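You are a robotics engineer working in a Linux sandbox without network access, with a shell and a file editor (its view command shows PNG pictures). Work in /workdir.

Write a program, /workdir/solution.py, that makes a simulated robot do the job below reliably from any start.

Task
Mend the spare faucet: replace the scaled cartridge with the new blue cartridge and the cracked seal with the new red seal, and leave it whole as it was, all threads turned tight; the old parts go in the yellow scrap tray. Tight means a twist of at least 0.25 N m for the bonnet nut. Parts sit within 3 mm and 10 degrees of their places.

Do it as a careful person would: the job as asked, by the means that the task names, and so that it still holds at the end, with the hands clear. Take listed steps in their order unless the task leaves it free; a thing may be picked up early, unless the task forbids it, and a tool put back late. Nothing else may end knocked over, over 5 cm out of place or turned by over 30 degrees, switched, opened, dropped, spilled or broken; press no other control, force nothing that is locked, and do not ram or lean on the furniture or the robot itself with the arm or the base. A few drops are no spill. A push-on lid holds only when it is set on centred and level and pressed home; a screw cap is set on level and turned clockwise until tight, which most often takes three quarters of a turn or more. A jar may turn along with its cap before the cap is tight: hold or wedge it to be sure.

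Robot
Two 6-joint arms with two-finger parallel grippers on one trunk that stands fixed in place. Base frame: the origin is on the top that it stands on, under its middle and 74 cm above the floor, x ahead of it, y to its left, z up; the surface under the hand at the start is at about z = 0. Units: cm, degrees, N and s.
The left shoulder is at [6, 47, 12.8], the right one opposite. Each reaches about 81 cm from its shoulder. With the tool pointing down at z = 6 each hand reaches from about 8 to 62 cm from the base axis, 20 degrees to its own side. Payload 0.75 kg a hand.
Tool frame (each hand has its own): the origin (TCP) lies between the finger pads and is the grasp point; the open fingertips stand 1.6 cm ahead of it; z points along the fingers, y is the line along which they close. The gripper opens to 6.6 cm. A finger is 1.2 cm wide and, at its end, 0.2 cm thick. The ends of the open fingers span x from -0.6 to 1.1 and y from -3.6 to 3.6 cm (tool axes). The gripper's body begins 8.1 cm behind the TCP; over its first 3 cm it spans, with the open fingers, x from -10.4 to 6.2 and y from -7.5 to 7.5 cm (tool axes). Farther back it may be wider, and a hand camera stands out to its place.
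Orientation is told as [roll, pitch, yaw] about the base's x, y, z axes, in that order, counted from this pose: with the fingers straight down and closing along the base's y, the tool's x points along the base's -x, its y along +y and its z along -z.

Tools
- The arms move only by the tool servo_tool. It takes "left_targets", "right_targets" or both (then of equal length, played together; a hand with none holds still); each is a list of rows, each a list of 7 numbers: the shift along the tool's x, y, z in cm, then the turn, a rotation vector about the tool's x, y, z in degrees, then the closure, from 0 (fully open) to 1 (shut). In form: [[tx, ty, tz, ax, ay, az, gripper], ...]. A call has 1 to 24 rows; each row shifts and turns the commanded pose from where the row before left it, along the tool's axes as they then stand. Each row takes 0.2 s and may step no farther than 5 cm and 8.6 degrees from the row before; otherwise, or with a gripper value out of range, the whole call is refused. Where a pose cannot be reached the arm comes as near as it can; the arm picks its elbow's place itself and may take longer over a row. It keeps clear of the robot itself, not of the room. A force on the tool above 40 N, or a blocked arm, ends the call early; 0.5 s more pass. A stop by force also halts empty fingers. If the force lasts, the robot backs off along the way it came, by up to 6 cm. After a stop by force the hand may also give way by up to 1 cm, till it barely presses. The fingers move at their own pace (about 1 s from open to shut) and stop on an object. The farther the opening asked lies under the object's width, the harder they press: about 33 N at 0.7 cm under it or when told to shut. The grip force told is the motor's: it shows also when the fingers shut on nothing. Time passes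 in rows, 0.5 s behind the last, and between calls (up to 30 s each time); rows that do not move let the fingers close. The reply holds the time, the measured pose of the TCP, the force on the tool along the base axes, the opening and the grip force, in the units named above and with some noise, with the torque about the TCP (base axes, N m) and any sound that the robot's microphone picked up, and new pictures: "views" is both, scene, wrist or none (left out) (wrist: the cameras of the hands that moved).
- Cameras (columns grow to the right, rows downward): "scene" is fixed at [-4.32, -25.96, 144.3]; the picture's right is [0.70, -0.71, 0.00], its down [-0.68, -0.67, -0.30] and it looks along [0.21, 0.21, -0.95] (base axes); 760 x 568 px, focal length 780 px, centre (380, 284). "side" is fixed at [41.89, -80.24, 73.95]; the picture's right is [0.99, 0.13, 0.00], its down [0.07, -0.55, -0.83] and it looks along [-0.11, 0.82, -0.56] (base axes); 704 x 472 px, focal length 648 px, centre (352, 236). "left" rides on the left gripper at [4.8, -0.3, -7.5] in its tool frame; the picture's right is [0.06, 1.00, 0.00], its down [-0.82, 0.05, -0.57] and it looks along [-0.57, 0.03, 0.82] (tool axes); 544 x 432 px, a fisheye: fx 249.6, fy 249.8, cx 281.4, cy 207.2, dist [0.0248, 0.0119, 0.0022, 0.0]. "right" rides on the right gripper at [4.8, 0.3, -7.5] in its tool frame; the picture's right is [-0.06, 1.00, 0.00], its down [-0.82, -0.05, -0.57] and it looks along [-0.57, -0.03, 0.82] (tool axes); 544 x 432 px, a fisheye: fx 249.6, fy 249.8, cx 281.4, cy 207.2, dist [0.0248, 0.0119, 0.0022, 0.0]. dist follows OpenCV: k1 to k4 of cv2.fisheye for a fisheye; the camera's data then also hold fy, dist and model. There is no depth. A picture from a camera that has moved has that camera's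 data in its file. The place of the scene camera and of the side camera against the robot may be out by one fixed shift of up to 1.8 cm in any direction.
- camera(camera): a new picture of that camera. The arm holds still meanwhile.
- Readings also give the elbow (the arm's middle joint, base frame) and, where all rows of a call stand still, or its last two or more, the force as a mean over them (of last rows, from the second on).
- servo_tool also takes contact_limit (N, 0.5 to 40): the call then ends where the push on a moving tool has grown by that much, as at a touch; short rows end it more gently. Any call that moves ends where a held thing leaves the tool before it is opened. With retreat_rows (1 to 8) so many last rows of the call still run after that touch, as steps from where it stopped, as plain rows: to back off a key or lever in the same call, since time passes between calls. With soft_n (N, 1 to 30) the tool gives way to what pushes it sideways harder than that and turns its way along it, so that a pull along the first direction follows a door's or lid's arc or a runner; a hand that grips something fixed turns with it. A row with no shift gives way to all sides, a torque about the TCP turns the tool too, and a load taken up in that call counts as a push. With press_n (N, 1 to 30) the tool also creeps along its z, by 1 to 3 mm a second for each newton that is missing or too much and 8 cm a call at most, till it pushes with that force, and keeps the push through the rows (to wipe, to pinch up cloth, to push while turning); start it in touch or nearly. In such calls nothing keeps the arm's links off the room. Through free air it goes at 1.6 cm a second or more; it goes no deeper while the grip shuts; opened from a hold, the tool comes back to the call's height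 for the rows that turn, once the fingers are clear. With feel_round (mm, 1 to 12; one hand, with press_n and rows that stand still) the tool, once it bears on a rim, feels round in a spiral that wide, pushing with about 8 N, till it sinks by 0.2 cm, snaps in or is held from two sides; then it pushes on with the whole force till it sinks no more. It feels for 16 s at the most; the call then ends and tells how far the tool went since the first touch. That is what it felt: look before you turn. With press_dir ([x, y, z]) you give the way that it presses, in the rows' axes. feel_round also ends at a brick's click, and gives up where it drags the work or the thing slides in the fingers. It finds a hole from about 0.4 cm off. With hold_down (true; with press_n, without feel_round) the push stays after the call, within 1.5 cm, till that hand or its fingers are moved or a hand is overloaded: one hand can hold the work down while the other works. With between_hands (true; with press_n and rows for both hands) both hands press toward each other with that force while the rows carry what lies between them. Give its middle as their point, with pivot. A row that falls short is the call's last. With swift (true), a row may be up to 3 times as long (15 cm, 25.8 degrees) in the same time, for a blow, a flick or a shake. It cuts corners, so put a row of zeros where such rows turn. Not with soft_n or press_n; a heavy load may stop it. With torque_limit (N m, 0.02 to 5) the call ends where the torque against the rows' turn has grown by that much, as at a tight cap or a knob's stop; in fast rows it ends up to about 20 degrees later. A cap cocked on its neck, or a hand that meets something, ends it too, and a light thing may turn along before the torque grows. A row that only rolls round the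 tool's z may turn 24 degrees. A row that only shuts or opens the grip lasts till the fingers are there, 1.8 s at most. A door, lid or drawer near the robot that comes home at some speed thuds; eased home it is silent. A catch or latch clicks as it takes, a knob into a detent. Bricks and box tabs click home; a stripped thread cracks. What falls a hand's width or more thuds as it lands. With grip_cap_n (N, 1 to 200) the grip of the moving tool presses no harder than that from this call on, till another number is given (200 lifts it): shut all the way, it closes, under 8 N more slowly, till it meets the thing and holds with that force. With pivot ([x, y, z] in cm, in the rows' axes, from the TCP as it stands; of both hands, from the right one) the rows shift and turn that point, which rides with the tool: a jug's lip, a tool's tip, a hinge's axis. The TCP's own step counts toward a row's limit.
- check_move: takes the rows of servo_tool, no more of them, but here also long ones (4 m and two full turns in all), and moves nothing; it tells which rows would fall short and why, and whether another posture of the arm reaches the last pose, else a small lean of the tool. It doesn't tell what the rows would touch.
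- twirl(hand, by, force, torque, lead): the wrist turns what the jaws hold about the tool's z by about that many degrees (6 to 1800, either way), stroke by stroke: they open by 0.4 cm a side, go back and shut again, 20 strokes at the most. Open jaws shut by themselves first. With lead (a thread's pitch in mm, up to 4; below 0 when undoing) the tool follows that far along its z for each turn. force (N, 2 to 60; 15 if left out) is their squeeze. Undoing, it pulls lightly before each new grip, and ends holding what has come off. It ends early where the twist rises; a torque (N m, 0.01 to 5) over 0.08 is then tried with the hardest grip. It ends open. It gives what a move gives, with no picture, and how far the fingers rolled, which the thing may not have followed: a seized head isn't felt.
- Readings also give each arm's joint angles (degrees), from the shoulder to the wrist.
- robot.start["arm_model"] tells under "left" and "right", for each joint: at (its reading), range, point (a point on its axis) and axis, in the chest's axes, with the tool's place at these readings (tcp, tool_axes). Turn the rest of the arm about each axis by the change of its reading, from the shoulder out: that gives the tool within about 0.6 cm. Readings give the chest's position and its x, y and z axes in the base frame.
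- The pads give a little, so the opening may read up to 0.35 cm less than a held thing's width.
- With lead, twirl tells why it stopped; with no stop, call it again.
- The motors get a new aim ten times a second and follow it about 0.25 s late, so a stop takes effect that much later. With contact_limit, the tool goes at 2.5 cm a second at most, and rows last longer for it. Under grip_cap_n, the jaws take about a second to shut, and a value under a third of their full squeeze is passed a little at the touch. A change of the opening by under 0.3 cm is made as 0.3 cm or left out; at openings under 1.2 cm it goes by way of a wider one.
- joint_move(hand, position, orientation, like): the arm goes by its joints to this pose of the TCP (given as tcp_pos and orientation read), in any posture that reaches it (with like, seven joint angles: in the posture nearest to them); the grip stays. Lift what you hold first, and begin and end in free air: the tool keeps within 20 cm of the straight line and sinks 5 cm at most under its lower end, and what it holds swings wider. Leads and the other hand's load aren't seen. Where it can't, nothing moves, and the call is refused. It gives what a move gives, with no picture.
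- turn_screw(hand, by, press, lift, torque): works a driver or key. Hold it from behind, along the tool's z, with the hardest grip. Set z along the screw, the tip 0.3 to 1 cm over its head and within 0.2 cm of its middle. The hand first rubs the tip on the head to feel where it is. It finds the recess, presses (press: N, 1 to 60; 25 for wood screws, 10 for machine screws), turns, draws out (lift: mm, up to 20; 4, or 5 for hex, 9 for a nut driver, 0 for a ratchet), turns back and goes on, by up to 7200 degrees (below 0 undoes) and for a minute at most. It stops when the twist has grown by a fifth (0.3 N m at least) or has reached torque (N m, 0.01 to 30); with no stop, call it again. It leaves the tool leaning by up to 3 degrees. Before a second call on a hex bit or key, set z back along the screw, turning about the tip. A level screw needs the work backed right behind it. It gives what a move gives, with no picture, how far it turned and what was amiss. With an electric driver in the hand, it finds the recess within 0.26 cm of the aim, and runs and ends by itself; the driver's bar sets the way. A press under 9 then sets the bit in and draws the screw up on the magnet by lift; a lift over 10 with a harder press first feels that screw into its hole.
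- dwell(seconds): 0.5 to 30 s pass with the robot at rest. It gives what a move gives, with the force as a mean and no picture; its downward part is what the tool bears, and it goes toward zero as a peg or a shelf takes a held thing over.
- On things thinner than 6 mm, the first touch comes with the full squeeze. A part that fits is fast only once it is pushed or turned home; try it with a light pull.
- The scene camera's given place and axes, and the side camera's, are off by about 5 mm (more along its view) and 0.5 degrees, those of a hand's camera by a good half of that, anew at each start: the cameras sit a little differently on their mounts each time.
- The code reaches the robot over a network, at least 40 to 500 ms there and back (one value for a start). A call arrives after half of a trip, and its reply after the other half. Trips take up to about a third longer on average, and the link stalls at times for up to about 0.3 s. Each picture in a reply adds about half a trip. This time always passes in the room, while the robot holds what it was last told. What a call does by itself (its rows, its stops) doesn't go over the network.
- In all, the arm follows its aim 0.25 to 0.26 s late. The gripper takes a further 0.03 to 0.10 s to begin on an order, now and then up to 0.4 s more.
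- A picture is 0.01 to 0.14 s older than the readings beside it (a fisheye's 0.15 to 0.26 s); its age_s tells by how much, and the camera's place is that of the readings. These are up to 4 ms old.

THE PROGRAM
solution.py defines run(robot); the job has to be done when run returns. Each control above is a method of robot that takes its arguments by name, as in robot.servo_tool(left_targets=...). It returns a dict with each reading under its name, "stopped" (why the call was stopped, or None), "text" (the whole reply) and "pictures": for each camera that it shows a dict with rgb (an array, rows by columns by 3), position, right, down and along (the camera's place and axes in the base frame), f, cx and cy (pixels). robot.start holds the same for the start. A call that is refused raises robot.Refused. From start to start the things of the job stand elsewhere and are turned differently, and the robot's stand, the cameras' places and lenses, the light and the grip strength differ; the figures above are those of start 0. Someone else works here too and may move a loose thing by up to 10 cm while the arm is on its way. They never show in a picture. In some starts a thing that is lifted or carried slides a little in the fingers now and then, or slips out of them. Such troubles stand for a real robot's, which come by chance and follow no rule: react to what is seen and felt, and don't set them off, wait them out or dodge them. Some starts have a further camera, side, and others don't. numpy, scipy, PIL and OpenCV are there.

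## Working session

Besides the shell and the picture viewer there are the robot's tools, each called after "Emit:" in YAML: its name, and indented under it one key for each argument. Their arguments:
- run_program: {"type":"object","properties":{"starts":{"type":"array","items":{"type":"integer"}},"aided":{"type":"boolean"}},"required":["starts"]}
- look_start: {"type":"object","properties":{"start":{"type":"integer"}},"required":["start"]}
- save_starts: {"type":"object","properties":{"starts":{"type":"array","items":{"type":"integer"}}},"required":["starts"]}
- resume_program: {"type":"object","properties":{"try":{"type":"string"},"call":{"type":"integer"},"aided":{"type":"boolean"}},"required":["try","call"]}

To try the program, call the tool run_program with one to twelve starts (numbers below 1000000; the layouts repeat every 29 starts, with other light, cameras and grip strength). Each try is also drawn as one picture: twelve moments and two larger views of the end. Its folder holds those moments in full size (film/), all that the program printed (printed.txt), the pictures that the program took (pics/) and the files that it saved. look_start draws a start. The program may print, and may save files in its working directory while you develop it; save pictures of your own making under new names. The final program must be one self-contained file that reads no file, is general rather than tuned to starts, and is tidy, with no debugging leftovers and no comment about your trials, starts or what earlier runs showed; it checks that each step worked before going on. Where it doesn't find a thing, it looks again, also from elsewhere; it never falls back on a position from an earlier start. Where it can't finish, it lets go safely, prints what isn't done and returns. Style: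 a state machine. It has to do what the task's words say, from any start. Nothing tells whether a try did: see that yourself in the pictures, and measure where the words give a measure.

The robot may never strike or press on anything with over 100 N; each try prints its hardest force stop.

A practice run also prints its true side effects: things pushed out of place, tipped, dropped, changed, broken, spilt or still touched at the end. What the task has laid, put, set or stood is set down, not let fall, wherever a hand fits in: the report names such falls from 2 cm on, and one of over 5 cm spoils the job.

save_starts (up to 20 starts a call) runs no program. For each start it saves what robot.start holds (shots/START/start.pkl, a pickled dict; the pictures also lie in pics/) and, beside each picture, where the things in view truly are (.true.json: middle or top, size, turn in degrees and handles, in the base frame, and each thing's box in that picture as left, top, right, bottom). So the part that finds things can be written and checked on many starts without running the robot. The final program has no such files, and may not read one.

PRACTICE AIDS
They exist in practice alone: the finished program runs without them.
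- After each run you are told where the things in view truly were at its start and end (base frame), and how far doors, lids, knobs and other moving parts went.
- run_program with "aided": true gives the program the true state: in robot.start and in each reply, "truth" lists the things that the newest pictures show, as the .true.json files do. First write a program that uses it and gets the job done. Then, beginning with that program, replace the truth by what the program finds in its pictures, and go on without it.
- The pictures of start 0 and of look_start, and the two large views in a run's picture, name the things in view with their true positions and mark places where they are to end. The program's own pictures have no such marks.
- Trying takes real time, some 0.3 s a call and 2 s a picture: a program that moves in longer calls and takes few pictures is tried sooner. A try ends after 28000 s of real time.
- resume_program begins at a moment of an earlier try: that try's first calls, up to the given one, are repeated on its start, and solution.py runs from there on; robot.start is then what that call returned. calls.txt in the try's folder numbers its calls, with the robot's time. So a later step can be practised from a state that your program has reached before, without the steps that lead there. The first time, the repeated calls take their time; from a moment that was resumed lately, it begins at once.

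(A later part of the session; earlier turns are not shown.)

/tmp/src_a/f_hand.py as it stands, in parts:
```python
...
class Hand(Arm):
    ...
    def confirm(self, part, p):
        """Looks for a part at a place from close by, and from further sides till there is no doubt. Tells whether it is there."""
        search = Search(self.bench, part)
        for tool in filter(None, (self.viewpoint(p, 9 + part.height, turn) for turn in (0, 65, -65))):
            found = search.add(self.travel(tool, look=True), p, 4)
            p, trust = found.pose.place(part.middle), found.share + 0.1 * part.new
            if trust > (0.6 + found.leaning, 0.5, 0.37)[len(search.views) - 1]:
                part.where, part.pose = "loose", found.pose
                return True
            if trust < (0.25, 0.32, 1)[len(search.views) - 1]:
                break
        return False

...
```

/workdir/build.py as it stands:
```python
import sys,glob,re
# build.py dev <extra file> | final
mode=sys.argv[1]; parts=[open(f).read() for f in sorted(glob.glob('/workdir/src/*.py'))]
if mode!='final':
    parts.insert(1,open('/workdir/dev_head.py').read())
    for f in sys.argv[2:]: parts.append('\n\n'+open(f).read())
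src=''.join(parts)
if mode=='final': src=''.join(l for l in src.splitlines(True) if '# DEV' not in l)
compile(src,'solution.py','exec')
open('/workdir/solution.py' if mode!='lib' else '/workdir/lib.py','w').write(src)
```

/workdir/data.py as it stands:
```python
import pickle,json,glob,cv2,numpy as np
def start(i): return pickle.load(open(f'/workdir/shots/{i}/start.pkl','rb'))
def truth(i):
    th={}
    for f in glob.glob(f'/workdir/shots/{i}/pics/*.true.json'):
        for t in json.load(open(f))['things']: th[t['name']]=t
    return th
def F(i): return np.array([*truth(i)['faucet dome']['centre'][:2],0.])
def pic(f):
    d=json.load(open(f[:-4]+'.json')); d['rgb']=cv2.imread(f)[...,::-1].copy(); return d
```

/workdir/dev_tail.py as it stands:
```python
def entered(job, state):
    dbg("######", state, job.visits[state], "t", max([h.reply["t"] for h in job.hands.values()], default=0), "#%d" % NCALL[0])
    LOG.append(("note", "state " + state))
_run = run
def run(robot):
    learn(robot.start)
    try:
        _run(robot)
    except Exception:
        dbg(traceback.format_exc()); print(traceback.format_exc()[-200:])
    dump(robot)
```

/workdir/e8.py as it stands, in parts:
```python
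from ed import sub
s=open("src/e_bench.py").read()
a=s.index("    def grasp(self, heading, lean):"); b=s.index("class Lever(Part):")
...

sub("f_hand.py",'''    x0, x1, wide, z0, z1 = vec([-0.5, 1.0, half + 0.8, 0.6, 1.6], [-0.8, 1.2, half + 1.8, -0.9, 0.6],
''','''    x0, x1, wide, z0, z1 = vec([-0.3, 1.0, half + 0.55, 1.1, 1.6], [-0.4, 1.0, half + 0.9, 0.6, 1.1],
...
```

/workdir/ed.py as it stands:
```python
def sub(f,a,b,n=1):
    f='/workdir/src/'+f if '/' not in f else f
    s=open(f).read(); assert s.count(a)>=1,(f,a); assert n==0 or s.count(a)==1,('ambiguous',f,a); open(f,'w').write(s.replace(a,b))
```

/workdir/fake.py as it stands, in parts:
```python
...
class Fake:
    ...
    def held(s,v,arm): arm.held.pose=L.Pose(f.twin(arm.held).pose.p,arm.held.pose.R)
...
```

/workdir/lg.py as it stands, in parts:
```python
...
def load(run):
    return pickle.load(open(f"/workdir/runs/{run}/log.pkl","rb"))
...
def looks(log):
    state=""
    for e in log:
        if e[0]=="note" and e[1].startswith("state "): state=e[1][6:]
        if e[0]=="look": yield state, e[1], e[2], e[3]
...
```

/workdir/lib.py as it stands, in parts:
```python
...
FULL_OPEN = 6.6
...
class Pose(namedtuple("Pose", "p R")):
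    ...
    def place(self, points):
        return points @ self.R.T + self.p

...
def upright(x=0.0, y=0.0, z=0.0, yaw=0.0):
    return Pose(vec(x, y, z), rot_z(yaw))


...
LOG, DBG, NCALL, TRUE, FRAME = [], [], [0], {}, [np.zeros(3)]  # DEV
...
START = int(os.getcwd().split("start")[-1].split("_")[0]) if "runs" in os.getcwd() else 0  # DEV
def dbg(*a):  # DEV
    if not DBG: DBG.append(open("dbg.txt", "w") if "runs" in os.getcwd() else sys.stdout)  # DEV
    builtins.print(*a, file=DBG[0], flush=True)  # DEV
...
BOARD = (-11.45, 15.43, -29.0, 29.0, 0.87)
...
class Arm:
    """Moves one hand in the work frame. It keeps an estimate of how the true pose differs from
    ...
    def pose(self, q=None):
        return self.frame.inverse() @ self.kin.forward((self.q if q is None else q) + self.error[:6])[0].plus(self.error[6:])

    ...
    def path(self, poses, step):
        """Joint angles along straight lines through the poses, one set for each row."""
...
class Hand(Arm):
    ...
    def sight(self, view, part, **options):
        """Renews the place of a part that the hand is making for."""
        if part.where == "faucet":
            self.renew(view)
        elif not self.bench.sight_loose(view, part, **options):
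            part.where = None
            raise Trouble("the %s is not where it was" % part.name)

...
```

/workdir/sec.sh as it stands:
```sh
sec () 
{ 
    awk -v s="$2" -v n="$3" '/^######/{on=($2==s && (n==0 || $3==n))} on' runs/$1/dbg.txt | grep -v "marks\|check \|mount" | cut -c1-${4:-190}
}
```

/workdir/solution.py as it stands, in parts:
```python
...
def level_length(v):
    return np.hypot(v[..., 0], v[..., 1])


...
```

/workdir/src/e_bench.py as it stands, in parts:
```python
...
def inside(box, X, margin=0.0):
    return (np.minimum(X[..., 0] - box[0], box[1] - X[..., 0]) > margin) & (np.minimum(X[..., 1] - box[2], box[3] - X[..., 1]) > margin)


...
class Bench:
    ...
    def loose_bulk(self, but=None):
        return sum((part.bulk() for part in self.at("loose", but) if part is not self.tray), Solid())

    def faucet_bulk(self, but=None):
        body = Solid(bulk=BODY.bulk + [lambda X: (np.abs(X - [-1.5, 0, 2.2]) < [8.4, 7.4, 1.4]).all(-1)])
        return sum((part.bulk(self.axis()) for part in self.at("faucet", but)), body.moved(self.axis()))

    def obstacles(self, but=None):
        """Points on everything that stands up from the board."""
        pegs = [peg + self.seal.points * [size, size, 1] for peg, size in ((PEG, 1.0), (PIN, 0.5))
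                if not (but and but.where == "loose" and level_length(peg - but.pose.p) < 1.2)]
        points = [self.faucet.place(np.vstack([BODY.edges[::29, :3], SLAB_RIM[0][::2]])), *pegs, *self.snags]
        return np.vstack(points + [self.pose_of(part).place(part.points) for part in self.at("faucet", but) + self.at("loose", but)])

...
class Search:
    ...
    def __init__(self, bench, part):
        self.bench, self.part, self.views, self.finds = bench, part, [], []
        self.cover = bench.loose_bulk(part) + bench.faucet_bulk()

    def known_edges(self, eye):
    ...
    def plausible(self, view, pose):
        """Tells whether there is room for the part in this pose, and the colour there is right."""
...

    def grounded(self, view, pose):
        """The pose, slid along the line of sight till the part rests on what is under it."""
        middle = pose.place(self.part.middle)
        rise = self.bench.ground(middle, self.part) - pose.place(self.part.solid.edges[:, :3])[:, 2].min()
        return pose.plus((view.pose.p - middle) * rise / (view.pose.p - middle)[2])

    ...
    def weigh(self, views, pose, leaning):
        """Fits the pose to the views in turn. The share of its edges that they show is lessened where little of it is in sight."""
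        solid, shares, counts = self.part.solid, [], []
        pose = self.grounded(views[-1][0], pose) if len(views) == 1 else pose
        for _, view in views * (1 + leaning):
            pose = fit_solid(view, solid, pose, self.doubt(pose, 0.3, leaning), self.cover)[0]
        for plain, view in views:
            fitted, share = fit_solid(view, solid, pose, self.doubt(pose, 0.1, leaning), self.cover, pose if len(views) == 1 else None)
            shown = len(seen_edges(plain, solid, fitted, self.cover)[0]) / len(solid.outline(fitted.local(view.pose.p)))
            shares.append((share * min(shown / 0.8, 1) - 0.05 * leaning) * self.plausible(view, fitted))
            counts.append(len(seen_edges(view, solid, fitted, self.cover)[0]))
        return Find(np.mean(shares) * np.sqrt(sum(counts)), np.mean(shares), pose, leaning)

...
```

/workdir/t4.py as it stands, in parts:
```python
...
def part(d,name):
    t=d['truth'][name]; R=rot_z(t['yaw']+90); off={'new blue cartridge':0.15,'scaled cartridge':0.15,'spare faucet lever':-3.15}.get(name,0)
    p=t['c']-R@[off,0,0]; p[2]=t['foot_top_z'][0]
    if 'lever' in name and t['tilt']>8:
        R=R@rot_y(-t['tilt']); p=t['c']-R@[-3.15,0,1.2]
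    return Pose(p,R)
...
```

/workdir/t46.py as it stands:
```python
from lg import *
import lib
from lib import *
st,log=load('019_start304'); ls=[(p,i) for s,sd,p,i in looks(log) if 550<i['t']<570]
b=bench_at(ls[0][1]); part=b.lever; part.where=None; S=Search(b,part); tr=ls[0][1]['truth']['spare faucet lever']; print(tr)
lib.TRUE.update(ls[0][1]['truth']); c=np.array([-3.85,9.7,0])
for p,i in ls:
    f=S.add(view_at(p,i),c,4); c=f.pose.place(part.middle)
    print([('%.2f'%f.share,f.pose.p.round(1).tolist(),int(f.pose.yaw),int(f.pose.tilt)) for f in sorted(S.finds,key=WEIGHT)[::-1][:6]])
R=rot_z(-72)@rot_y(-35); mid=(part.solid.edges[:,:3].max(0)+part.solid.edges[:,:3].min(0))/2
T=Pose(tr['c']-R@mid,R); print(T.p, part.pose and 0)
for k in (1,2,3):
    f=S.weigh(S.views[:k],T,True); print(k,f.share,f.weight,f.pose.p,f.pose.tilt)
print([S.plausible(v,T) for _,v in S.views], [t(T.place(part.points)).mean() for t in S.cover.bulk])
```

```bash
cd /workdir; cat > /tmp/e.py <<'E'
from ed import sub
sub('e_bench.py','''        self.cover = bench.loose_bulk(part) + bench.faucet_bulk()
''','''        self.cover, self.things = bench.loose_bulk(part) + bench.faucet_bulk(), cKDTree(bench.obstacles(part))
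''')
sub('e_bench.py','''    def grounded(self, view, pose):''','''    def propped(self, pose):
        """Tells whether there is something known that the part could lean on in this pose."""
        points = pose.place(self.part.points)
        return self.things.query(points)[0].min() < 0.8 or 0 < inside(BOARD, points).mean() < 1

    def grounded(self, view, pose):''')
sub('e_bench.py','''        """Fits the pose to the views in turn. The share of its edges that they show is lessened where little of it is in sight."""''',
'''        """Fits the pose to the views in turn. The share of its edges that they show is lessened where little of it
        is in sight, and where it leans."""''')
sub('e_bench.py','''            shares.append((share * min(shown / 0.8, 1) - 0.05 * leaning) * self.plausible(view, fitted))''',
'''            shares.append((share * min(shown / 0.8, 1) - leaning * (0.05 if self.propped(pose) else 0.18)) * self.plausible(view, fitted))''')
E
PYTHONPATH=. python3 /tmp/e.py; python3 build.py lib; python3 t46.py | grep SEARCH;  time python3 t32.py 2 | cut -c1-200 | grep -v "s7\|s6"
```

```text
  SEARCH lever 4 1 0.56 [-1.93 10.02  3.57] -56/35 1 T [-1.63  7.4  -0.4 ] -72/35
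  SEARCH lever 4 2 0.47 [-1.84 10.14  3.6 ] -55/34 1 T [-1.63  7.4  -0.4 ] -72/35
  SEARCH lever 4 3 0.46 [-2.46 10.04  3.97] -71/34 True T [-1.63  7.4  -0.4 ] -72/35
lever true 0.38 0.40 0.42 0.42 0.45 0.50 0.51 0.51 0.52 0.53 0.55 0.56 0.60 0.62 0.64 0.66
   false
dome true 0.45 0.46 0.47 0.58
   false
nut true 0.67 0.68 0.70 0.71 0.72 0.73
   false
cartridge true 0.67 0.71
   false
seal true 0.37 0.43 0.49 0.51 0.57 0.72 0.77 0.78
   false
  (14, 15) s2  lever         T178 r 3 off  1 vis1 share 0.53 err  2.0 tilt 159 good 0.46 bad 0.16 11.0s
  (15, 17) s2  lever         T178 r 3 off  1 vis1 share 0.47 err  1.9 tilt   9 good 0.30 bad 0.21 9.4s
(164, 166) s13 lever         T 11 r 3 off  1 vis1 share 0.60 err  0.1 tilt  11 good 0.60 bad 0.00 7.9s
(166, 168) s13 lever         T 11 r 3 off  1 vis1 share 0.64 err  0.1 tilt  11 good 0.64 bad 0.00 4.7s
(171, 172) s13 dome          T142 r 3 off  1 vis1 share 0.58 err  0.1 tilt 141 good 0.58 bad 0.00 4.0s
(172, 174) s13 dome          T142 r 3 off  1 vis1 share 0.47 err  0.1 tilt 141 good 0.47 bad 0.00 3.9s
(174, 176) s13 dome          T142 r 3 off  1 vis1 share 0.46 err  0.2 tilt 142 good 0.46 bad 0.00 3.7s
(176, 177) s13 dome          T142 r 3 off  1 vis1 share 0.45 err  0.1 tilt 140 good 0.45 bad 0.00 3.8s
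(189, 190) s15 cracked seal  T  0 r 3 off  1 vis1 share 0.01 err  3.8 tilt  82 good 0.00 bad 0.01 1.1s
real	1m46.547s
user	3m17.707s
sys	0m1.139s
```

```bash
cd /workdir; . ./sec.sh; sec 019_start303 fit_seal 0 170 | tail -12; sec 019_start303 nut_on 0 170 | tail -12;  sec 019_start303 dome_on 0 170 | grep -v settle | tail -42; python3 - <<'E'
from lg import *
st,log=load('019_start303'); last=None
for state,s,p,i in looks(log):
    t=i['truth'].get('new red seal')
    if t and t['new'] and state in('nut_on','tighten_nut','dome_on','lever_on','check'):
        cur=(tuple(t['c'].round(1)),t['tilt'])
        if cur!=last: print(state,i['t'],t['c'],t['tilt']); last=cur
E
```

```text
  settled [ 0.    0.01 -0.05]
  held new seal 0.62 [ 0.18  0.16 13.9 ] tilt 0.6 slid [ 0.   -0.   -0.01] T [ 0.1  0.1 13.9] -176/2
  faucet 0.48 [0.01 0.03] -0.0 shift [ 0.   -0.02  0.01] T [0. 0.] 0
  centre 13.85 [ 0.02 -0.06  0.04]
  lower [-0.09 -0.29 15.46] 0.60
  lower [-0.11 -0.21 15.29] 0.44
  lower [-0.07 -0.21 15.09] 0.24
  lower [-0.07 -0.2  14.91] 0.05
== hooked [ 0.17  0.23 13.34] t 342.5 #230 r [-0.07 -0.2  14.91] h55 l32 w 2.97 F [-2.0, -3.8, 2.3] 0.01
== lowered [-0.19 -0.21 13.  ] t 344.1 #231 r [-0.4  -0.59 14.59] h56 l30 w 2.97 F [-2.3, -3.1, 0.4] -0.05
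  faucet 0.54 [0.04 0.05] -0.0 shift [ 0.08  0.05 -0.02] T [0. 0.] 0
  seal red [0.33 0.49 0.5  0.51] T [ 0.1  0.1 12.3] 173/0
  settle [-0.07 -0.08 -0.55] [ 0.36 -0.12 -0.52]
  settle [-0.03 -0.02 -0.16] [ 0.14 -0.41  0.33]
  settled [-0.03 -0.02 -0.16]
  held bonnet nut 0.60 [ 0.09 -0.03 12.08] tilt 0.3 slid [-0.01  0.    0.01] T [ 0.   0.1 12. ] 175/0
  faucet 0.49 [ 0.05 -0.08] 0.2 shift [-0.    0.02  0.02] T [0. 0.] 0
  centre 11.85 [0.04 0.04 0.22]
== nodded bonnet nut t 367.5 #247 r [ 0.19  0.14 13.46] h55 l19 w 4.27 F [-7.0, -7.6, 0.7] -0.01
  sink [-0.03 -0.02 -0.75]
== sunk bonnet nut t 369.8 #249 r [ 0.17  0.11 13.46] h55 l21 w 4.27 F [0.1, 0.2, -6.8] 0.02
  held bonnet nut 0.70 [ 0.02 -0.1  10.96] tilt 0.3 slid [ 0.03  0.01 -0.03] T [ 0.   0.  10.9] 175/0
  faucet 0.44 [ 0.04 -0.13] 0.1 shift [-0.02  0.04  0.05] T [0. 0.] 0
  foot [-0.01  0.01 10.93]
  held dome 0.60 [ 12.57 -25.31   4.65] tilt 1.1 slid [ 0.02 -0.01  0.03] T [ 12.5 -25.2   4.6] -32/1
   TEXT #308 ['heard: thud']
FELL ('dome', 'dome_on', 0.25) [ 12.36 -25.25  17.16] 0.0
TROUBLE dome_on the dome slipped from the hand
###### dome_on 2 t 491.5 #308
== find dome t 493.1 #309 r [ 12.37 -25.24  17.21] h22 l21 w 6.61 F [2.4, 0.2, -2.2] -0.02
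  chose 0 of 45 room 5.9 twist 0
  SEARCH dome 4 1 0.66 [ 12.42 -25.27   2.75] 2/0 0 T [ 12.4 -25.2   0.9] -31/0
  chose 0 of 24 room 1.2 twist 41
  loose dome 0.86 [ 12.36 -25.36   0.8 ] 2/0 moved [-0.05 -0.08  0.05] T [ 12.4 -25.2   0.9] -31/0
  loose dome 0.65 [ 12.34 -25.39   0.81] 2/0 moved [-0.02 -0.04  0.01] T [ 12.4 -25.2   0.9] -31/0
== seized dome t 503.1 #318 r [ 12.48 -25.43   4.23] h57 l19 w 5.11 F [0.4, 0.6, 0.3] 0.0
  held dome 0.67 [ 12.59 -25.39   4.25] tilt 0.6 slid [-0.06 -0.01  0.  ] T [ 12.6 -25.2   4.3] -32/1
  held dome 0.69 [-2.32 -3.36 16.66] tilt 1.7 slid [0.13 0.   0.53] T [-2.4 -3.3 16.5] -34/1
  faucet 0.46 [0.05 0.03] -0.1 shift [0.08 0.02 0.01] T [0.1 0.1] 0
  held dome 0.63 [ 0.15  0.02 17.05] tilt 0.5 slid [-0.   -0.    0.06] T [ 0.1  0.2 17. ] -34/1
  faucet 0.56 [ 0.06 -0.01] -0.0 shift [0.   0.01 0.03] T [0.1 0.1] 0
  centre 17.15 [ 0.09  0.03 -0.11]
  held dome 0.72 [ 0.    0.12 14.13] tilt 0.2 slid [ 0.01 -0.01  0.  ] T [ 0.   0.2 14.1] -34/0
  faucet 0.55 [0.07 0.01] -0.1 shift [-0.01 -0.01  0.05] T [0.1 0.1] 0
  centre 14.1 [-0.06  0.12  0.  ]
  centre 13.45 [-0.06  0.12  0.65]
  held dome 0.68 [ 0.04  0.05 13.53] tilt 0.1 slid [ 0.01  0.   -0.01] T [ 0.1  0.2 13.4] -34/0
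  faucet 0.53 [ 0.07 -0.01] -0.1 shift [-0.   -0.01  0.03] T [0.1 0.1] 0
  centre 13.45 [-0.03  0.07  0.07]
== nodded dome t 515.8 #326 r [ 0.17  0.17 16.57] h55 l17 w 5.11 F [-1.9, -2.7, 0.9] -0.02
  sink [-0.05 -0.11 -0.16]
  sink [ 0.    0.01 -0.07]
  sink [-0.03  0.01 -0.06]
  sink [-0.03 -0.07 -0.39]
== sunk dome t 521.7 #331 r [ 0.11  0.08 14.19] h55 l19 w 5.11 F [2.0, 1.8, -4.2] 0.01
  held dome 0.73 [ 0.11  0.02 10.06] tilt 0.0 slid [ 0.    0.01 -0.01] T [ 0.1  0.1 10.1] -34/0
  faucet 0.45 [ 0.07 -0.02] 0.1 shift [ 0.08  0.03 -0.01] T [0.1 0.1] 0
  foot [-0.01  0.02 10.06]
  faucet 0.56 [0.07 0.03] -0.1 shift [0.02 0.01 0.01] T [0.1 0.1] 0
  gauge dome 0.65 [-0.01 -0.    9.95] tilt 0.3 T [ 0.   0.1 10. ] -34/0
  faucet 0.47 [0.06 0.02] 0.0 shift [ 0.   -0.03  0.01] T [0.1 0.1] 0
   TEXT #340 ['heard: snap']
== tamped dome 28 t 534.0 #340 r [ 0.59  0.73 15.57] h56 l0 w 2.9 F [-1.0, 0.1, 33.0] -0.05
== unloaded t 536.0 #341 r [ 0.71  0.84 23.5 ] h56 l7 w 2.9 F [-3.5, -5.2, -6.6] 0.02
  faucet 0.49 [0.07 0.03] -0.1 shift [0.01 0.01 0.03] T [0.1 0.1] 0
  gauge dome 0.62 [ 0.   -0.    9.89] tilt 0.3 T [0.1 0.1 9.9] -34/0
nut_on 350.1 [ 0.1  0.1 12.5] 0
tighten_nut 389.6 [ 0.2  0.1 12.5] 0
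lever_on 562.0 [ 0.2  0.2 12.5] 0
```

View /workdir/runs/019_start303/film.png

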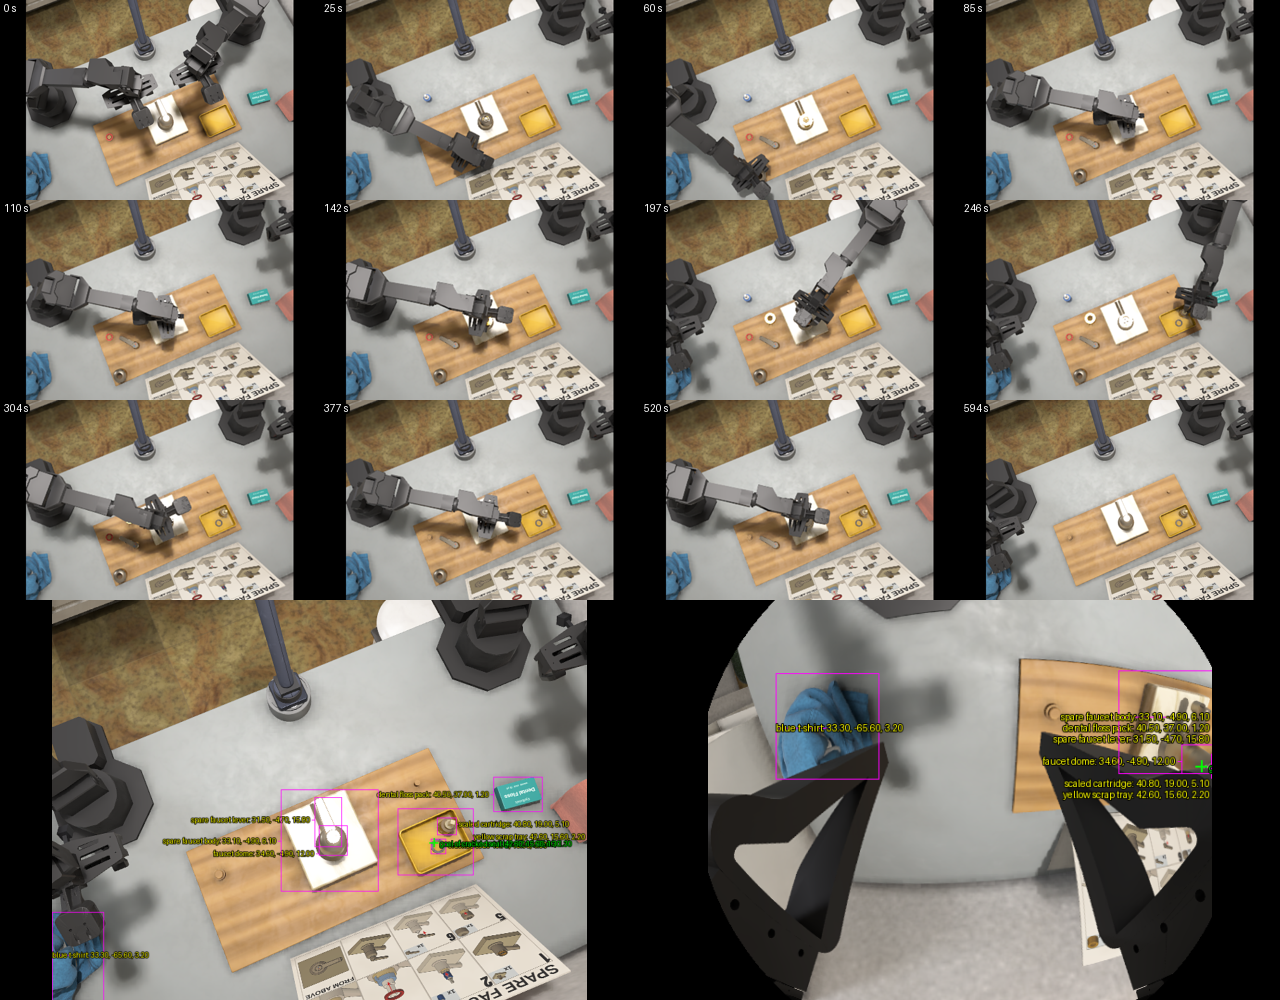

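```bash
cd /workdir; cat > /tmp/e.py <<'E'
from ed import sub
sub('f_hand.py','''                part.where, part.pose = "loose", found.pose
''','''                spin = part.pose.yaw - found.pose.yaw if part.pose and not part.symmetry else 0  # a round part shows no turn
                part.where, part.pose = "loose", found.pose @ upright(yaw=spin)
''')
E
PYTHONPATH=. python3 /tmp/e.py; ls runs | tr '\n' ' '; echo; for d in runs/01[0-69]_*; do grep -hE "TROUBLE" $d/dbg.txt 2>/dev/null | sed "s|^|${d#runs/} |" | cut -c1-110 | uniq | head -4; done | grep -v "^019_start\(291\|293\|294\|296\|299\|300\|304\|307\|310\)"; . ./sec.sh; sec 019_start290 scrap_seal 1 150 | tail -6; sec 019_start292 scrap_seal 1 150 | tail -6; sec 019_start303 scrap_seal 1 150 | grep -v settle | tail -22
```

```text
003_start1 004_start1 005_start15 005_start17 005_start3 006_start1 006_start15 006_start20 006_start22 006_start3 006_start5 007_start20 007_start25 007_start3 007_start5 007_start6 007_start7 008_start0 008_start15 008_start17 008_start2 008_start20 008_start23 008_start26 008_start3 008_start4 008_start6 008_start8 008_start9 009_start0 009_start2 009_start3 009_start4 010_start0 010_start11 010_start13 010_start15 010_start16 010_start18 010_start2 010_start21 010_start28 010_start4 010_start8 010_start9 011_start0 011_start16 011_start18 011_start2 011_start30 011_start35 011_start4 011_start49 011_start52 011_start55 011_start8 011_start9 012_start0 012_start2 012_start30 012_start4 013_start0 013_start2 013_start4 014_start32 014_start33 014_start36 014_start39 014_start41 014_start42 014_start43 014_start47 014_start48 014_start50 014_start53 014_start56 016_start205 016_start207 016_start211 016_start215 016_start216 016_start219 017_start0 017_start10 017_start11 017_start13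 017_start14 017_start15 017_start2 017_start23 017_start3 017_start5 017_start6 017_start7 018_start0 018_start10 018_start11 018_start13 018_start14 018_start15 018_start2 018_start23 018_start3 018_start5 018_start6 018_start7 019_start290 019_start291 019_start292 019_start293 019_start294 019_start296 019_start299 019_start300 019_start303 019_start304 019_start307 019_start310 
010_start0 TROUBLE fit_seal the faucet is not seen where it was
010_start13 TROUBLE lever_off the lever slipped from the hand
010_start13 TROUBLE dome_on the dome is not where it was
010_start15 TROUBLE scrap_seal the cracked seal slipped from the hand
010_start16 TROUBLE dome_off the dome slipped from the hand
010_start16 TROUBLE scrap_seal the cracked seal slipped from the hand
010_start16 TROUBLE fit_seal the new seal does not go onto the faucet
010_start16 TROUBLE fit_seal the faucet is not seen where it was
010_start18 TROUBLE scrap_seal the cracked seal slipped from the hand
010_start18 TROUBLE scrap_seal the cracked seal is not to be found
010_start2 TROUBLE scrap_seal the cracked seal slipped from the hand
010_start2 TROUBLE tighten_nut the hand does not roll freely round the nut
010_start2 TROUBLE tighten_nut the faucet is not seen where it was
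010_start21 TROUBLE nut_off the bonnet nut slipped from the hand
010_start28 TROUBLE scrap_seal the cracked seal slipped from the hand
010_start4 TROUBLE scrap_seal the cracked seal slipped from the hand
010_start4 TROUBLE tighten_nut the left hand was held up
010_start4 TROUBLE tighten_nut the faucet is not seen where it was
010_start8 TROUBLE scrap_seal the cracked seal does not come off alone
010_start8 TROUBLE dome_on the dome does not go onto the faucet
010_start8 TROUBLE dome_on the left hand was held up
010_start9 TROUBLE scrap_seal the cracked seal slipped from the hand
010_start9 TROUBLE tighten_nut the faucet is not seen where it was
011_start0 TROUBLE fit_cartridge the new cartridge does not go onto the faucet
011_start0 TROUBLE fit_seal the new seal has turned in the fingers
011_start0 TROUBLE fit_seal the right hand was held up on its way
011_start0 TROUBLE fit_seal the new seal was missed
011_start16 TROUBLE lever_on the lever is not seen on the faucet
011_start16 TROUBLE lever_on the lever is not to be found
011_start16 TROUBLE lever_on the left hand cannot get at the lever
011_start16 TROUBLE lever_on the lever is not to be found
011_start18 TROUBLE lever_on the lever is not seen on the faucet
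011_start18 TROUBLE lever_on the lever is not to be found
011_start2 TROUBLE fit_cartridge the new cartridge does not go onto the faucet
011_start2 TROUBLE fit_cartridge the new cartridge is not seen on the faucet
011_start2 TROUBLE fit_cartridge the new cartridge does not go onto the faucet
011_start30 TROUBLE fit_cartridge the new cartridge does not go onto the faucet
011_start30 TROUBLE fit_seal the new seal has turned in the fingers
011_start30 TROUBLE fit_seal the new seal was missed
011_start35 TROUBLE fit_seal the new seal is not seen round the cartridge
011_start35 TROUBLE fit_seal the new seal is not to be found
011_start35 TROUBLE fit_seal the right hand gets no view of [ 4. 13.]
011_start35 TROUBLE fit_seal the right hand gets no view of [ 1. 11.]
011_start4 TROUBLE lever_off the lever slipped from the hand
011_start4 TROUBLE lever_off the lever is not to be found
011_start4 TROUBLE fit_seal the new seal has turned in the fingers
011_start4 TROUBLE fit_seal the new seal was missed
011_start49 TROUBLE scrap_seal the cracked seal slipped from the hand
011_start49 TROUBLE fit_seal the new seal has turned in the fingers
011_start49 TROUBLE fit_seal the new seal was missed
011_start52 TROUBLE scrap_seal the cracked seal does not come off alone
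011_start52 TROUBLE lever_on the lever is not seen on the faucet
011_start55 TROUBLE nut_on the bonnet nut does not go onto the faucet
011_start9 TROUBLE fit_cartridge the new cartridge slipped from the hand
014_start33 TROUBLE fit_cartridge the new cartridge is not where it was
014_start36 TROUBLE nut_off the bonnet nut slipped from the hand
014_start41 TROUBLE scrap_seal the cracked seal slipped from the hand
014_start41 TROUBLE scrap_seal the left hand does not find the cracked seal
014_start41 TROUBLE scrap_seal the cracked seal is not where it was
014_start41 TROUBLE scrap_seal the left hand does not find the cracked seal
014_start47 TROUBLE fit_cartridge the new cartridge does not go onto the faucet
016_start205 TROUBLE scrap_seal the cracked seal does not come off alone
016_start207 TROUBLE fit_cartridge the new cartridge slipped from the hand
016_start215 TROUBLE scrap_seal the cracked seal does not come off alone
016_start216 TROUBLE dome_on the dome is not where it was
019_start290 TROUBLE lever_off the lever slipped from the hand
019_start290 TROUBLE lever_off the left hand was held up on its way
019_start290 TROUBLE scrap_seal the cracked seal slipped from the hand
019_start292 TROUBLE nut_off the bonnet nut slipped from the hand
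019_start292 TROUBLE scrap_seal the cracked seal slipped from the hand
019_start303 TROUBLE dome_off the dome slipped from the hand
019_start303 TROUBLE dome_on the dome slipped from the hand
== reached 0.24: [ 0.08 -0.16  0.04] t 288.4 #151 l [ 0.11 -0.15 14.39] h-52 l30 w 3.69 F [-1.0, 0.1, -1.7] -0.04
== seized cracked seal t 289.9 #152 l [ 0.18 -0.14 14.49] h-52 l30 w 2.89 F [0.1, 0.6, -0.1] 0.04
  held cracked seal 0.62 [-0.03  0.13 14.46] tilt 2.8 slid [ 0.02 -0.   -0.02] T [ 0.   0.1 14.4] 8/2
  gauge scaled cartridge 0.54 [0.03 0.01 8.43] tilt 0.3 T [0.05 0.09 8.5 ] 2/0
   TEXT #155 ['stopped in row 5 (left hand): the held thing left the tool; the commanded pose is now the measured one']
TROUBLE scrap_seal the cracked seal slipped from the hand
== pulled off t 215.6 #115 l [ 0.1   0.23 19.2 ] h-59 l31 w 2.9 F [0.5, -1.1, -6.7] 0.02
  chose 0 of 45 room 9.9 twist 0
  TRAY 0.44 0.43 [ 9.6  20.19  0.94] -90 0.78 [ 8.13 20.66  0.84] -0 0.78 [ 8.12 20.66  0.84] -0 T [ 8.  20.5  0.9] 0/0
  chose 315 of 440 room 1.2 twist 71
   TEXT #119 ['heard: thud', 'stopped in row 6 (left hand): the held thing left the tool; the commanded pose is now the measured one']
TROUBLE scrap_seal the cracked seal slipped from the hand
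  lower [ 0.01 -0.24 15.82] 1.48
  lower [ 0.01 -0.26 15.52] 1.18
  lower [ 0.01 -0.26 15.42] 1.08
  lower [ 0.06 -0.3  15.22] 0.88
  lower [ 0.03 -0.23 14.88] 0.54
  lower [ 0.04 -0.25 14.89] 0.55
== reached 0.35: [ 0.16 -0.03  0.09] t 203.0 #130 l [ 0.19 -0.2  14.55] h-60 l30 w 3.81 F [3.1, -8.0, 0.9] -0.01
== seized cracked seal t 205.1 #131 l [ 0.01 -0.1  14.46] h-61 l29 w 2.9 F [-1.2, 1.5, -0.5] -0.02
  held cracked seal 0.54 [ 0.01 -0.07 14.14] tilt 2.3 slid [-0.06 -0.01 -0.05] T [ 0.1  0.1 14.2] 4/3
  gauge scaled cartridge 0.63 [-0.   -0.02  8.42] tilt 0.4 T [-0.05  0.1   8.5 ] -1/0
  held cracked seal 0.61 [-0.02  0.04 17.05] tilt 3.2 slid [-0.   -0.   -0.02] T [ 0.   0.2 17. ] 4/3
== pulled off t 209.2 #134 l [ 0.01 -0.02 19.24] h-60 l32 w 2.9 F [-0.5, -2.1, -6.2] 0.02
  chose 0 of 45 room 9.9 twist 0
  TRAY 0.78 0.77 [ 8.15 20.62  0.83] -0 0.33 [ 9.64 20.05  0.86] 89 0.76 [ 8.15 20.62  0.83] -0 T [ 8.  20.5  0.9] 0/0
  chose 315 of 440 room 1.3 twist 71
  held cracked seal 0.65 [ 9.2  21.23  7.95] tilt 0.4 slid [ 0.01 -0.   -0.01] T [ 9.2 21.3  7.9] 86/1
  loose tray 0.44 [ 8.06 20.5   0.89] -2/0 moved [-0.09 -0.11  0.06] T [ 8.  20.5  0.9] 0/0
  sink [-0.11  0.07 -0.18]
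  sink [-0.06  0.01 -0.02]
  sink [-0.12  0.05 -0.44]
== down cracked seal t 220.5 #143 l [ 9.42 20.97  3.52] h18 l29 w 2.9 F [1.6, -2.1, -2.8] 0.13
  loose cracked seal 0.77 [ 9.15 20.88  1.31] 80/0 moved [-0.1  -0.02  0.02] T [ 9.2 20.9  1.3] 83/0
```

```bash
cd /workdir; . ./sec.sh; for s in 290 291 292 293 294 296 299 300 303 304 307 310; do echo "--- $s"; sec 019_start$s scrap_seal 1 150 | grep -E "reached|seized|gauge|TEXT" | awk '/reached/{printf "r%s ", $3} /seized/{for(i=1;i<NF;i++) if($i=="w") printf "[w%s] ", $(i+1)} /gauge/{printf "(cart %s) ", $0 ~ /T \[/ ? substr($0,index($0,"T [")) : ""} /TEXT/{printf "TEXT "} END{print ""}'; done;  sec 019_start303 scrap_seal 1 150 | grep -v "settle " | head -40
```

```text
--- 290
r0.60: r0.48: r0.36: r0.24: [w2.89] (cart T [0.05 0.09 8.5 ] 2/0) TEXT 
--- 291
r0.60: r0.48: r0.10: [w2.89] (cart T [ 0.05 -0.    8.5 ] 1/0) 
--- 292
r0.60: r0.48: r0.36: r0.15: [w2.9] (cart T [0.05 0.   8.5 ] -1/0) TEXT 
--- 293
r0.60: r0.48: r0.36: r0.24: r0.08: [w2.9] (cart T [ 0.05 -0.1   8.5 ] 1/0) 
--- 294
r0.60: r0.48: r0.23: [w2.89] (cart T [0.05 0.1  8.5 ] 1/0) 
--- 296
r0.60: r0.48: r0.36: r0.11: [w2.96] (cart T [-0.05  0.01  8.5 ] -2/0) 
--- 299
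r0.60: r0.48: r0.36: r0.12: [w2.9] (cart T [0.05 0.   8.5 ] 0/0) 
--- 300
r0.60: r0.48: r0.36: r0.17: [w2.91] (cart T [ 0.05 -0.01  8.5 ] 2/0) 
--- 303
r0.60: TEXT r0.48: r0.23: [w2.9] (cart T [ 0.05 -0.09 10.2 ] -3/2) r0.35: [w2.9] (cart T [-0.05  0.1   8.5 ] -1/0) 
--- 304
r0.60: r0.48: r0.17: [w2.89] (cart T [0.05 0.   8.5 ] 0/0) 
--- 307
r0.60: r0.48: r0.24: [w2.89] (cart T [-0.05 -0.01  8.5 ] 2/0) 
--- 310
r0.60: r0.48: r0.36: r0.17: [w2.9] (cart T [0.05 0.   8.5 ] 0/0) 
###### scrap_seal 1 t 164.3 #95
  faucet 0.59 [ 0.03 -0.13] 0.1 shift [0.02 0.04 0.04] T [0. 0.] 0
  faucet 0.54 [ 0.03 -0.14] -0.0 shift [-0.    0.04  0.05] T [0. 0.] 0
  settled [ 0.05 -0.05 -0.12]
  faucet 0.47 [ 0.03 -0.14] 0.0 shift [-0.03 -0.02  0.  ] T [0. 0.] 0
  settled [-0.    0.09 -0.1 ]
== reached 0.60: [-0.1   0.14 -0.03] t 177.7 #105 l [-0.07 -0.06 14.68] h-61 l29 w 3.71 F [0.1, -0.4, -2.4] 0.02
   TEXT #106 ['stopped in row 1 (left hand): the held thing left the tool; the commanded pose is now the measured one']
  settled [ 0.08  0.04 -0.08]
== reached 0.48: [-0.14  0.17 -0.07] t 182.0 #109 l [-0.1  -0.03 14.52] h-60 l28 w 3.71 F [2.3, -5.3, -0.6] -0.04
  settled [-0.04  0.08 -0.01]
== reached 0.23: [-0.08  0.05 -0.12] t 186.0 #113 l [-0.05 -0.15 14.22] h-60 l28 w 3.67 F [0.7, -2.2, -1.5] -0.01
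== seized cracked seal t 187.6 #114 l [-0.02 -0.12 14.24] h-60 l29 w 2.9 F [3.5, -5.7, 1.1] 0.01
  held cracked seal 0.33 [ 0.03 -0.27 13.9 ] tilt 0.2 slid [-0.09  0.   -0.07] T [ 0.1 -0.1 14.1] 0/1
  gauge scaled cartridge 0.46 [ 0.01 -0.03 10.11] tilt 1.1 T [ 0.05 -0.09 10.2 ] -3/2
  lower [-0.04 -0.16 15.74] 1.40
  lower [ 0.01 -0.24 15.82] 1.48
  lower [ 0.01 -0.26 15.52] 1.18
  lower [ 0.01 -0.26 15.42] 1.08
  lower [ 0.06 -0.3  15.22] 0.88
  lower [ 0.03 -0.23 14.88] 0.54
  lower [ 0.04 -0.25 14.89] 0.55
  settled [-0.16 -0.01 -0.05]
== reached 0.35: [ 0.16 -0.03  0.09] t 203.0 #130 l [ 0.19 -0.2  14.55] h-60 l30 w 3.81 F [3.1, -8.0, 0.9] -0.01
== seized cracked seal t 205.1 #131 l [ 0.01 -0.1  14.46] h-61 l29 w 2.9 F [-1.2, 1.5, -0.5] -0.02
  held cracked seal 0.54 [ 0.01 -0.07 14.14] tilt 2.3 slid [-0.06 -0.01 -0.05] T [ 0.1  0.1 14.2] 4/3
  gauge scaled cartridge 0.63 [-0.   -0.02  8.42] tilt 0.4 T [-0.05  0.1   8.5 ] -1/0
  held cracked seal 0.61 [-0.02  0.04 17.05] tilt 3.2 slid [-0.   -0.   -0.02] T [ 0.   0.2 17. ] 4/3
== pulled off t 209.2 #134 l [ 0.01 -0.02 19.24] h-60 l32 w 2.9 F [-0.5, -2.1, -6.2] 0.02
  chose 0 of 45 room 9.9 twist 0
  TRAY 0.78 0.77 [ 8.15 20.62  0.83] -0 0.33 [ 9.64 20.05  0.86] 89 0.76 [ 8.15 20.62  0.83] -0 T [ 8.  20.5  0.9] 0/0
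  chose 315 of 440 room 1.3 twist 71
  held cracked seal 0.65 [ 9.2  21.23  7.95] tilt 0.4 slid [ 0.01 -0.   -0.01] T [ 9.2 21.3  7.9] 86/1
  loose tray 0.44 [ 8.06 20.5   0.89] -2/0 moved [-0.09 -0.11  0.06] T [ 8.  20.5  0.9] 0/0
  settled [-0.15  0.1  -0.35]
  sink [-0.11  0.07 -0.18]
  sink [-0.06  0.01 -0.02]
  sink [-0.12  0.05 -0.44]
== down cracked seal t 220.5 #143 l [ 9.42 20.97  3.52] h18 l29 w 2.9 F [1.6, -2.1, -2.8] 0.13
  loose cracked seal 0.77 [ 9.15 20.88  1.31] 80/0 moved [-0.1  -0.02  0.02] T [ 9.2 20.9  1.3] 83/0
```

```bash
cd /workdir; cat > dev_slip.py <<'E'
# practice only: lets one part fall on purpose, to exercise the recovery
PLAN = {324: ("lever", "lever_off", "first", 0.9), 326: ("dome", "dome_on", "after", 0.5), 330: ("bonnet nut", "nut_on", "long", 1.0), 334: ("new cartridge", "fit_cartridge", "after", 1.0),
        337: ("new seal", "fit_seal", "long", 1.0), 338: ("cracked seal", "scrap_seal", "long", 0.05), 340: ("scaled cartridge", "scrap_cartridge", "long", 0.2), 341: ("lever", "lever_on", "long", 0.9),
        342: ("bonnet nut", "nut_off", "long", 0.25), 344: ("dome", "dome_off", "long", 0.3), 345: ("new cartridge", "fit_cartridge", "long", 0.85)}
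NOW = {"state": None, "done": False, "long": False}
_send = Arm.send
def send(self, rows, **options):
    plan = PLAN.get(START)
    if self.reply["t"] > 1150: raise RuntimeError("time cap")
    if plan and not NOW["done"] and self.held and self.held.name == plan[0] and NOW["state"] == plan[1] and not set(options) - {"views"}:
        length = np.linalg.norm(np.array(rows)[:, :3], axis=1).sum(); long = len(rows) >= 8 and length > 13
        if {"long": long, "first": length > 2, "after": NOW["long"] and length > 2.5 and not long}[plan[2]]:
            NOW["done"] = True
            k = max(1, int(len(rows) * plan[3])); wide = max(0.0, 1 - (self.width + 1.4) / FULL_OPEN)
            if k > 16: _send(self, rows[:10]); rows, k = rows[10:], k - 10
            rows = [list(r) for r in rows[:k]] + [[0] * 6 + [wide], [0] * 6 + [wide], [0] * 6 + [self.closure], [0] * 6 + [self.closure]]
            try:
                return _send(self, rows)
            finally:
                dbg("FELL", plan, self.pose().p, self.width)
        NOW["long"] |= long
    return _send(self, rows, **options)
Arm.send = send
_entered = entered
def entered(job, state):
    NOW["state"] = state; _entered(job, state)
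E
python3 build.py lib; python3 build.py dev dev_tail.py; OMP_NUM_THREADS=1 python3 fake.py 5 7 11 15 18 19 21 22 23 25 26 28 7:1010 3:1111 8:1121 2:1251 | cut -c1-250; python3 build.py dev dev_tail.py dev_slip.py; cat > /tmp/t.py <<'E'
import sys; sys.path.insert(0,'/workdir')
import fake,io
for st in (324,326,334,340):
    L,f=fake.load(st%29,None); L.START=st; out=io.StringIO(); L.DBG[:]=[out]; L.run(f)
    print([l for l in out.getvalue().splitlines() if 'FELL' in l or 'TROUBLE' in l][:3], f.notes[:3])
E
OMP_NUM_THREADS=1 python3 /tmp/t.py | grep FELL; cp -r src old/src_020
```

```text
@@ 5 t 443 calls 251 pics 89 cpu 5 | -3,12h-53 -2,25h-8 -2,18h43 9,20h-35 6,24h-33 | OK | 
@@ 7 t 435 calls 250 pics 88 cpu 5 | -1,15h-15 -2,25h-1 11,10h-99 9,20h-30 6,24h-27 | OK | 
@@ 11 t 457 calls 255 pics 88 cpu 5 | -5,12h-89 -2,25h-14 12,10h73 9,20h-39 6,24h-37 | OK | 
@@ 15 t 471 calls 265 pics 95 cpu 6 | -4,12h-73 -2,25h-23 10,10h-94 9,19h-25 7,23h-21 3,-27h-226 | OK | 
@@ 18 t 484 calls 275 pics 99 cpu 6 | -3,12h-53 -2,25h-8 -2,18h43 9,20h-35 6,24h-33 6,-20h68 -9,-25h47 | OK | 
@@ 19 t 461 calls 256 pics 89 cpu 5 | -5,12h-89 -2,25h-14 12,10h73 9,20h-39 6,24h-38 | OK | 
@@ 21 t 447 calls 252 pics 88 cpu 5 | 9,-16h34 -3,-13h48 3,-25h27 8,20h-11 6,24h-39 | OK | 
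@@ 22 t 477 calls 267 pics 95 cpu 6 | -5,12h-89 -2,25h-14 12,10h73 9,20h-39 6,24h-38 1,-26h-261 | OK | 
@@ 23 t 435 calls 249 pics 87 cpu 5 | 11,-13h31 12,-25h16 2,-25h21 9,20h-44 6,24h-43 | OK | 
@@ 25 t 439 calls 251 pics 89 cpu 5 | -1,15h-15 -2,25h-1 11,10h-99 9,20h-30 6,24h-27 | OK | 
@@ 26 t 469 calls 266 pics 94 cpu 6 | -5,12h-89 -2,25h-14 12,10h73 9,20h-39 6,24h-37 12,-21h36 | OK | 
@@ 28 t 461 calls 256 pics 89 cpu 5 | -5,12h-89 -2,25h-14 12,10h73 9,20h-39 6,24h-38 | OK | 
@@ 7:1010 t 465 calls 262 pics 97 cpu 5 | -2,25h-1 11,10h-99 9,20h-30 6,24h-27 -6,-14h-30 | take the lever off: the lever slipped from the hand / OK | ['SLIP lever [-5. 15.  1.] 11']
@@ 3:1111 t 454 calls 260 pics 95 cpu 5 | -1,15h-15 -2,25h-1 11,10h-99 9,20h-30 11,22h-26 | scrap the scaled cartridge: the scaled cartridge slipped from the hand / OK | ['SLIP scaled cartridge [10.  3.  2.] 90']
@@ 8:1121 t 521 calls 290 pics 107 cpu 7 | -5,12h-89 -2,25h-14 12,10h73 9,20h-39 6,24h-37 10,-24h-235 -9,-26h54 | fit the new cartridge: the new cartridge slipped from the hand / OK | ['SLIP new cartridge [-18. -12.   2.] 90']
@@ 2:1251 t 648 calls 319 pics 160 cpu 10 | 13,-24h23 -8,-18h48 2,-25h-1 8,20h-11 6,24h-39 | he lever on: the right hand does not find the lever / put the lever on: the left hand does not find the lever / put the lever on: the right hand does not fin
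["FELL ('lever', 'lever_off', 'first', 0.9) [ 0.03  0.01 19.1 ] 2.9"] ['dropped lever 2.3498119280811327']
["FELL ('dome', 'dome_on', 'after', 0.5) [-0.56  0.82 20.57] 5.12"] ['dropped dome 7.3236413282258415']
["FELL ('new cartridge', 'fit_cartridge', 'after', 1.0) [  2.97 -26.73   9.2 ] 0.8400000000000001", 'TROUBLE fit_cartridge the new cartridge does not come down on its spot'] ['dropped new cartridge 0.8921151246073863']
["FELL ('scaled cartridge', 'scrap_cartridge', 'long', 0.2) [ 0.81  3.34 19.86] 0.0", 'TROUBLE scrap_cartridge the scaled cartridge slipped from the hand'] ['dropped scaled cartridge 8.676105862567383', 'load hits body [ 1.   3.4 12.7]']
```

```bash
cd /workdir; sed -i 's/"after": NOW\["long"\] and length > 2.5 and not long/"after": level_length(self.pose().p) < 6 and length > 2.5 and not long/' dev_slip.py; grep -n "SLIP" -A32 /tmp/fake_2:1251.txt | cut -c1-150 | grep -v "check\|settle"| head -40
```

```text
236:!!! SLIP lever [ 23. -25.   2.] 178
237-TROUBLE lever_on the lever slipped from the hand
238-###### lever_on 2 t 409.8 #16
239-== find lever t 410.6 #16 r [ 12.65 -24.47   9.49] h23 l30 w 4.3 F [-0.4, 0.4, 0.9] 0.0
241-  chose 0 of 45 room 6.7 twist 0
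243-  chose 0 of 45 room 9.9 twist 47
245-  chose 1 of 45 room 9.9 twist 12
247-  chose 0 of 45 room 9.9 twist 0
249-  chose 0 of 45 room 9.9 twist 0
251-  chose 0 of 45 room 9.9 twist 0
253-  chose 0 of 45 room 9.9 twist 0
255-  chose 0 of 45 room 9.9 twist 0
257-  chose 0 of 45 room 6.5 twist 0
259-  chose 5 of 45 room 6.8 twist 0
260-TROUBLE lever_on the right hand does not find the lever
261-###### lever_on 3 t 435.6 #26
262-== find lever t 188.2 #26 l [-10.5   46.99  26.  ] h0 l0 w 4.42 F [-1.1, 1.5, -2.4] 0.01
264-  chose 0 of 45 room 9.9 twist 0
266-  chose 0 of 45 room 9.9 twist 0
268-  chose 0 of 45 room 9.9 twist 0
```

```bash
cd /workdir; python3 build.py dev dev_tail.py dev_slip.py; grep -c "level_length(self.pose().p) < 6" solution.py
```

```text
1
```

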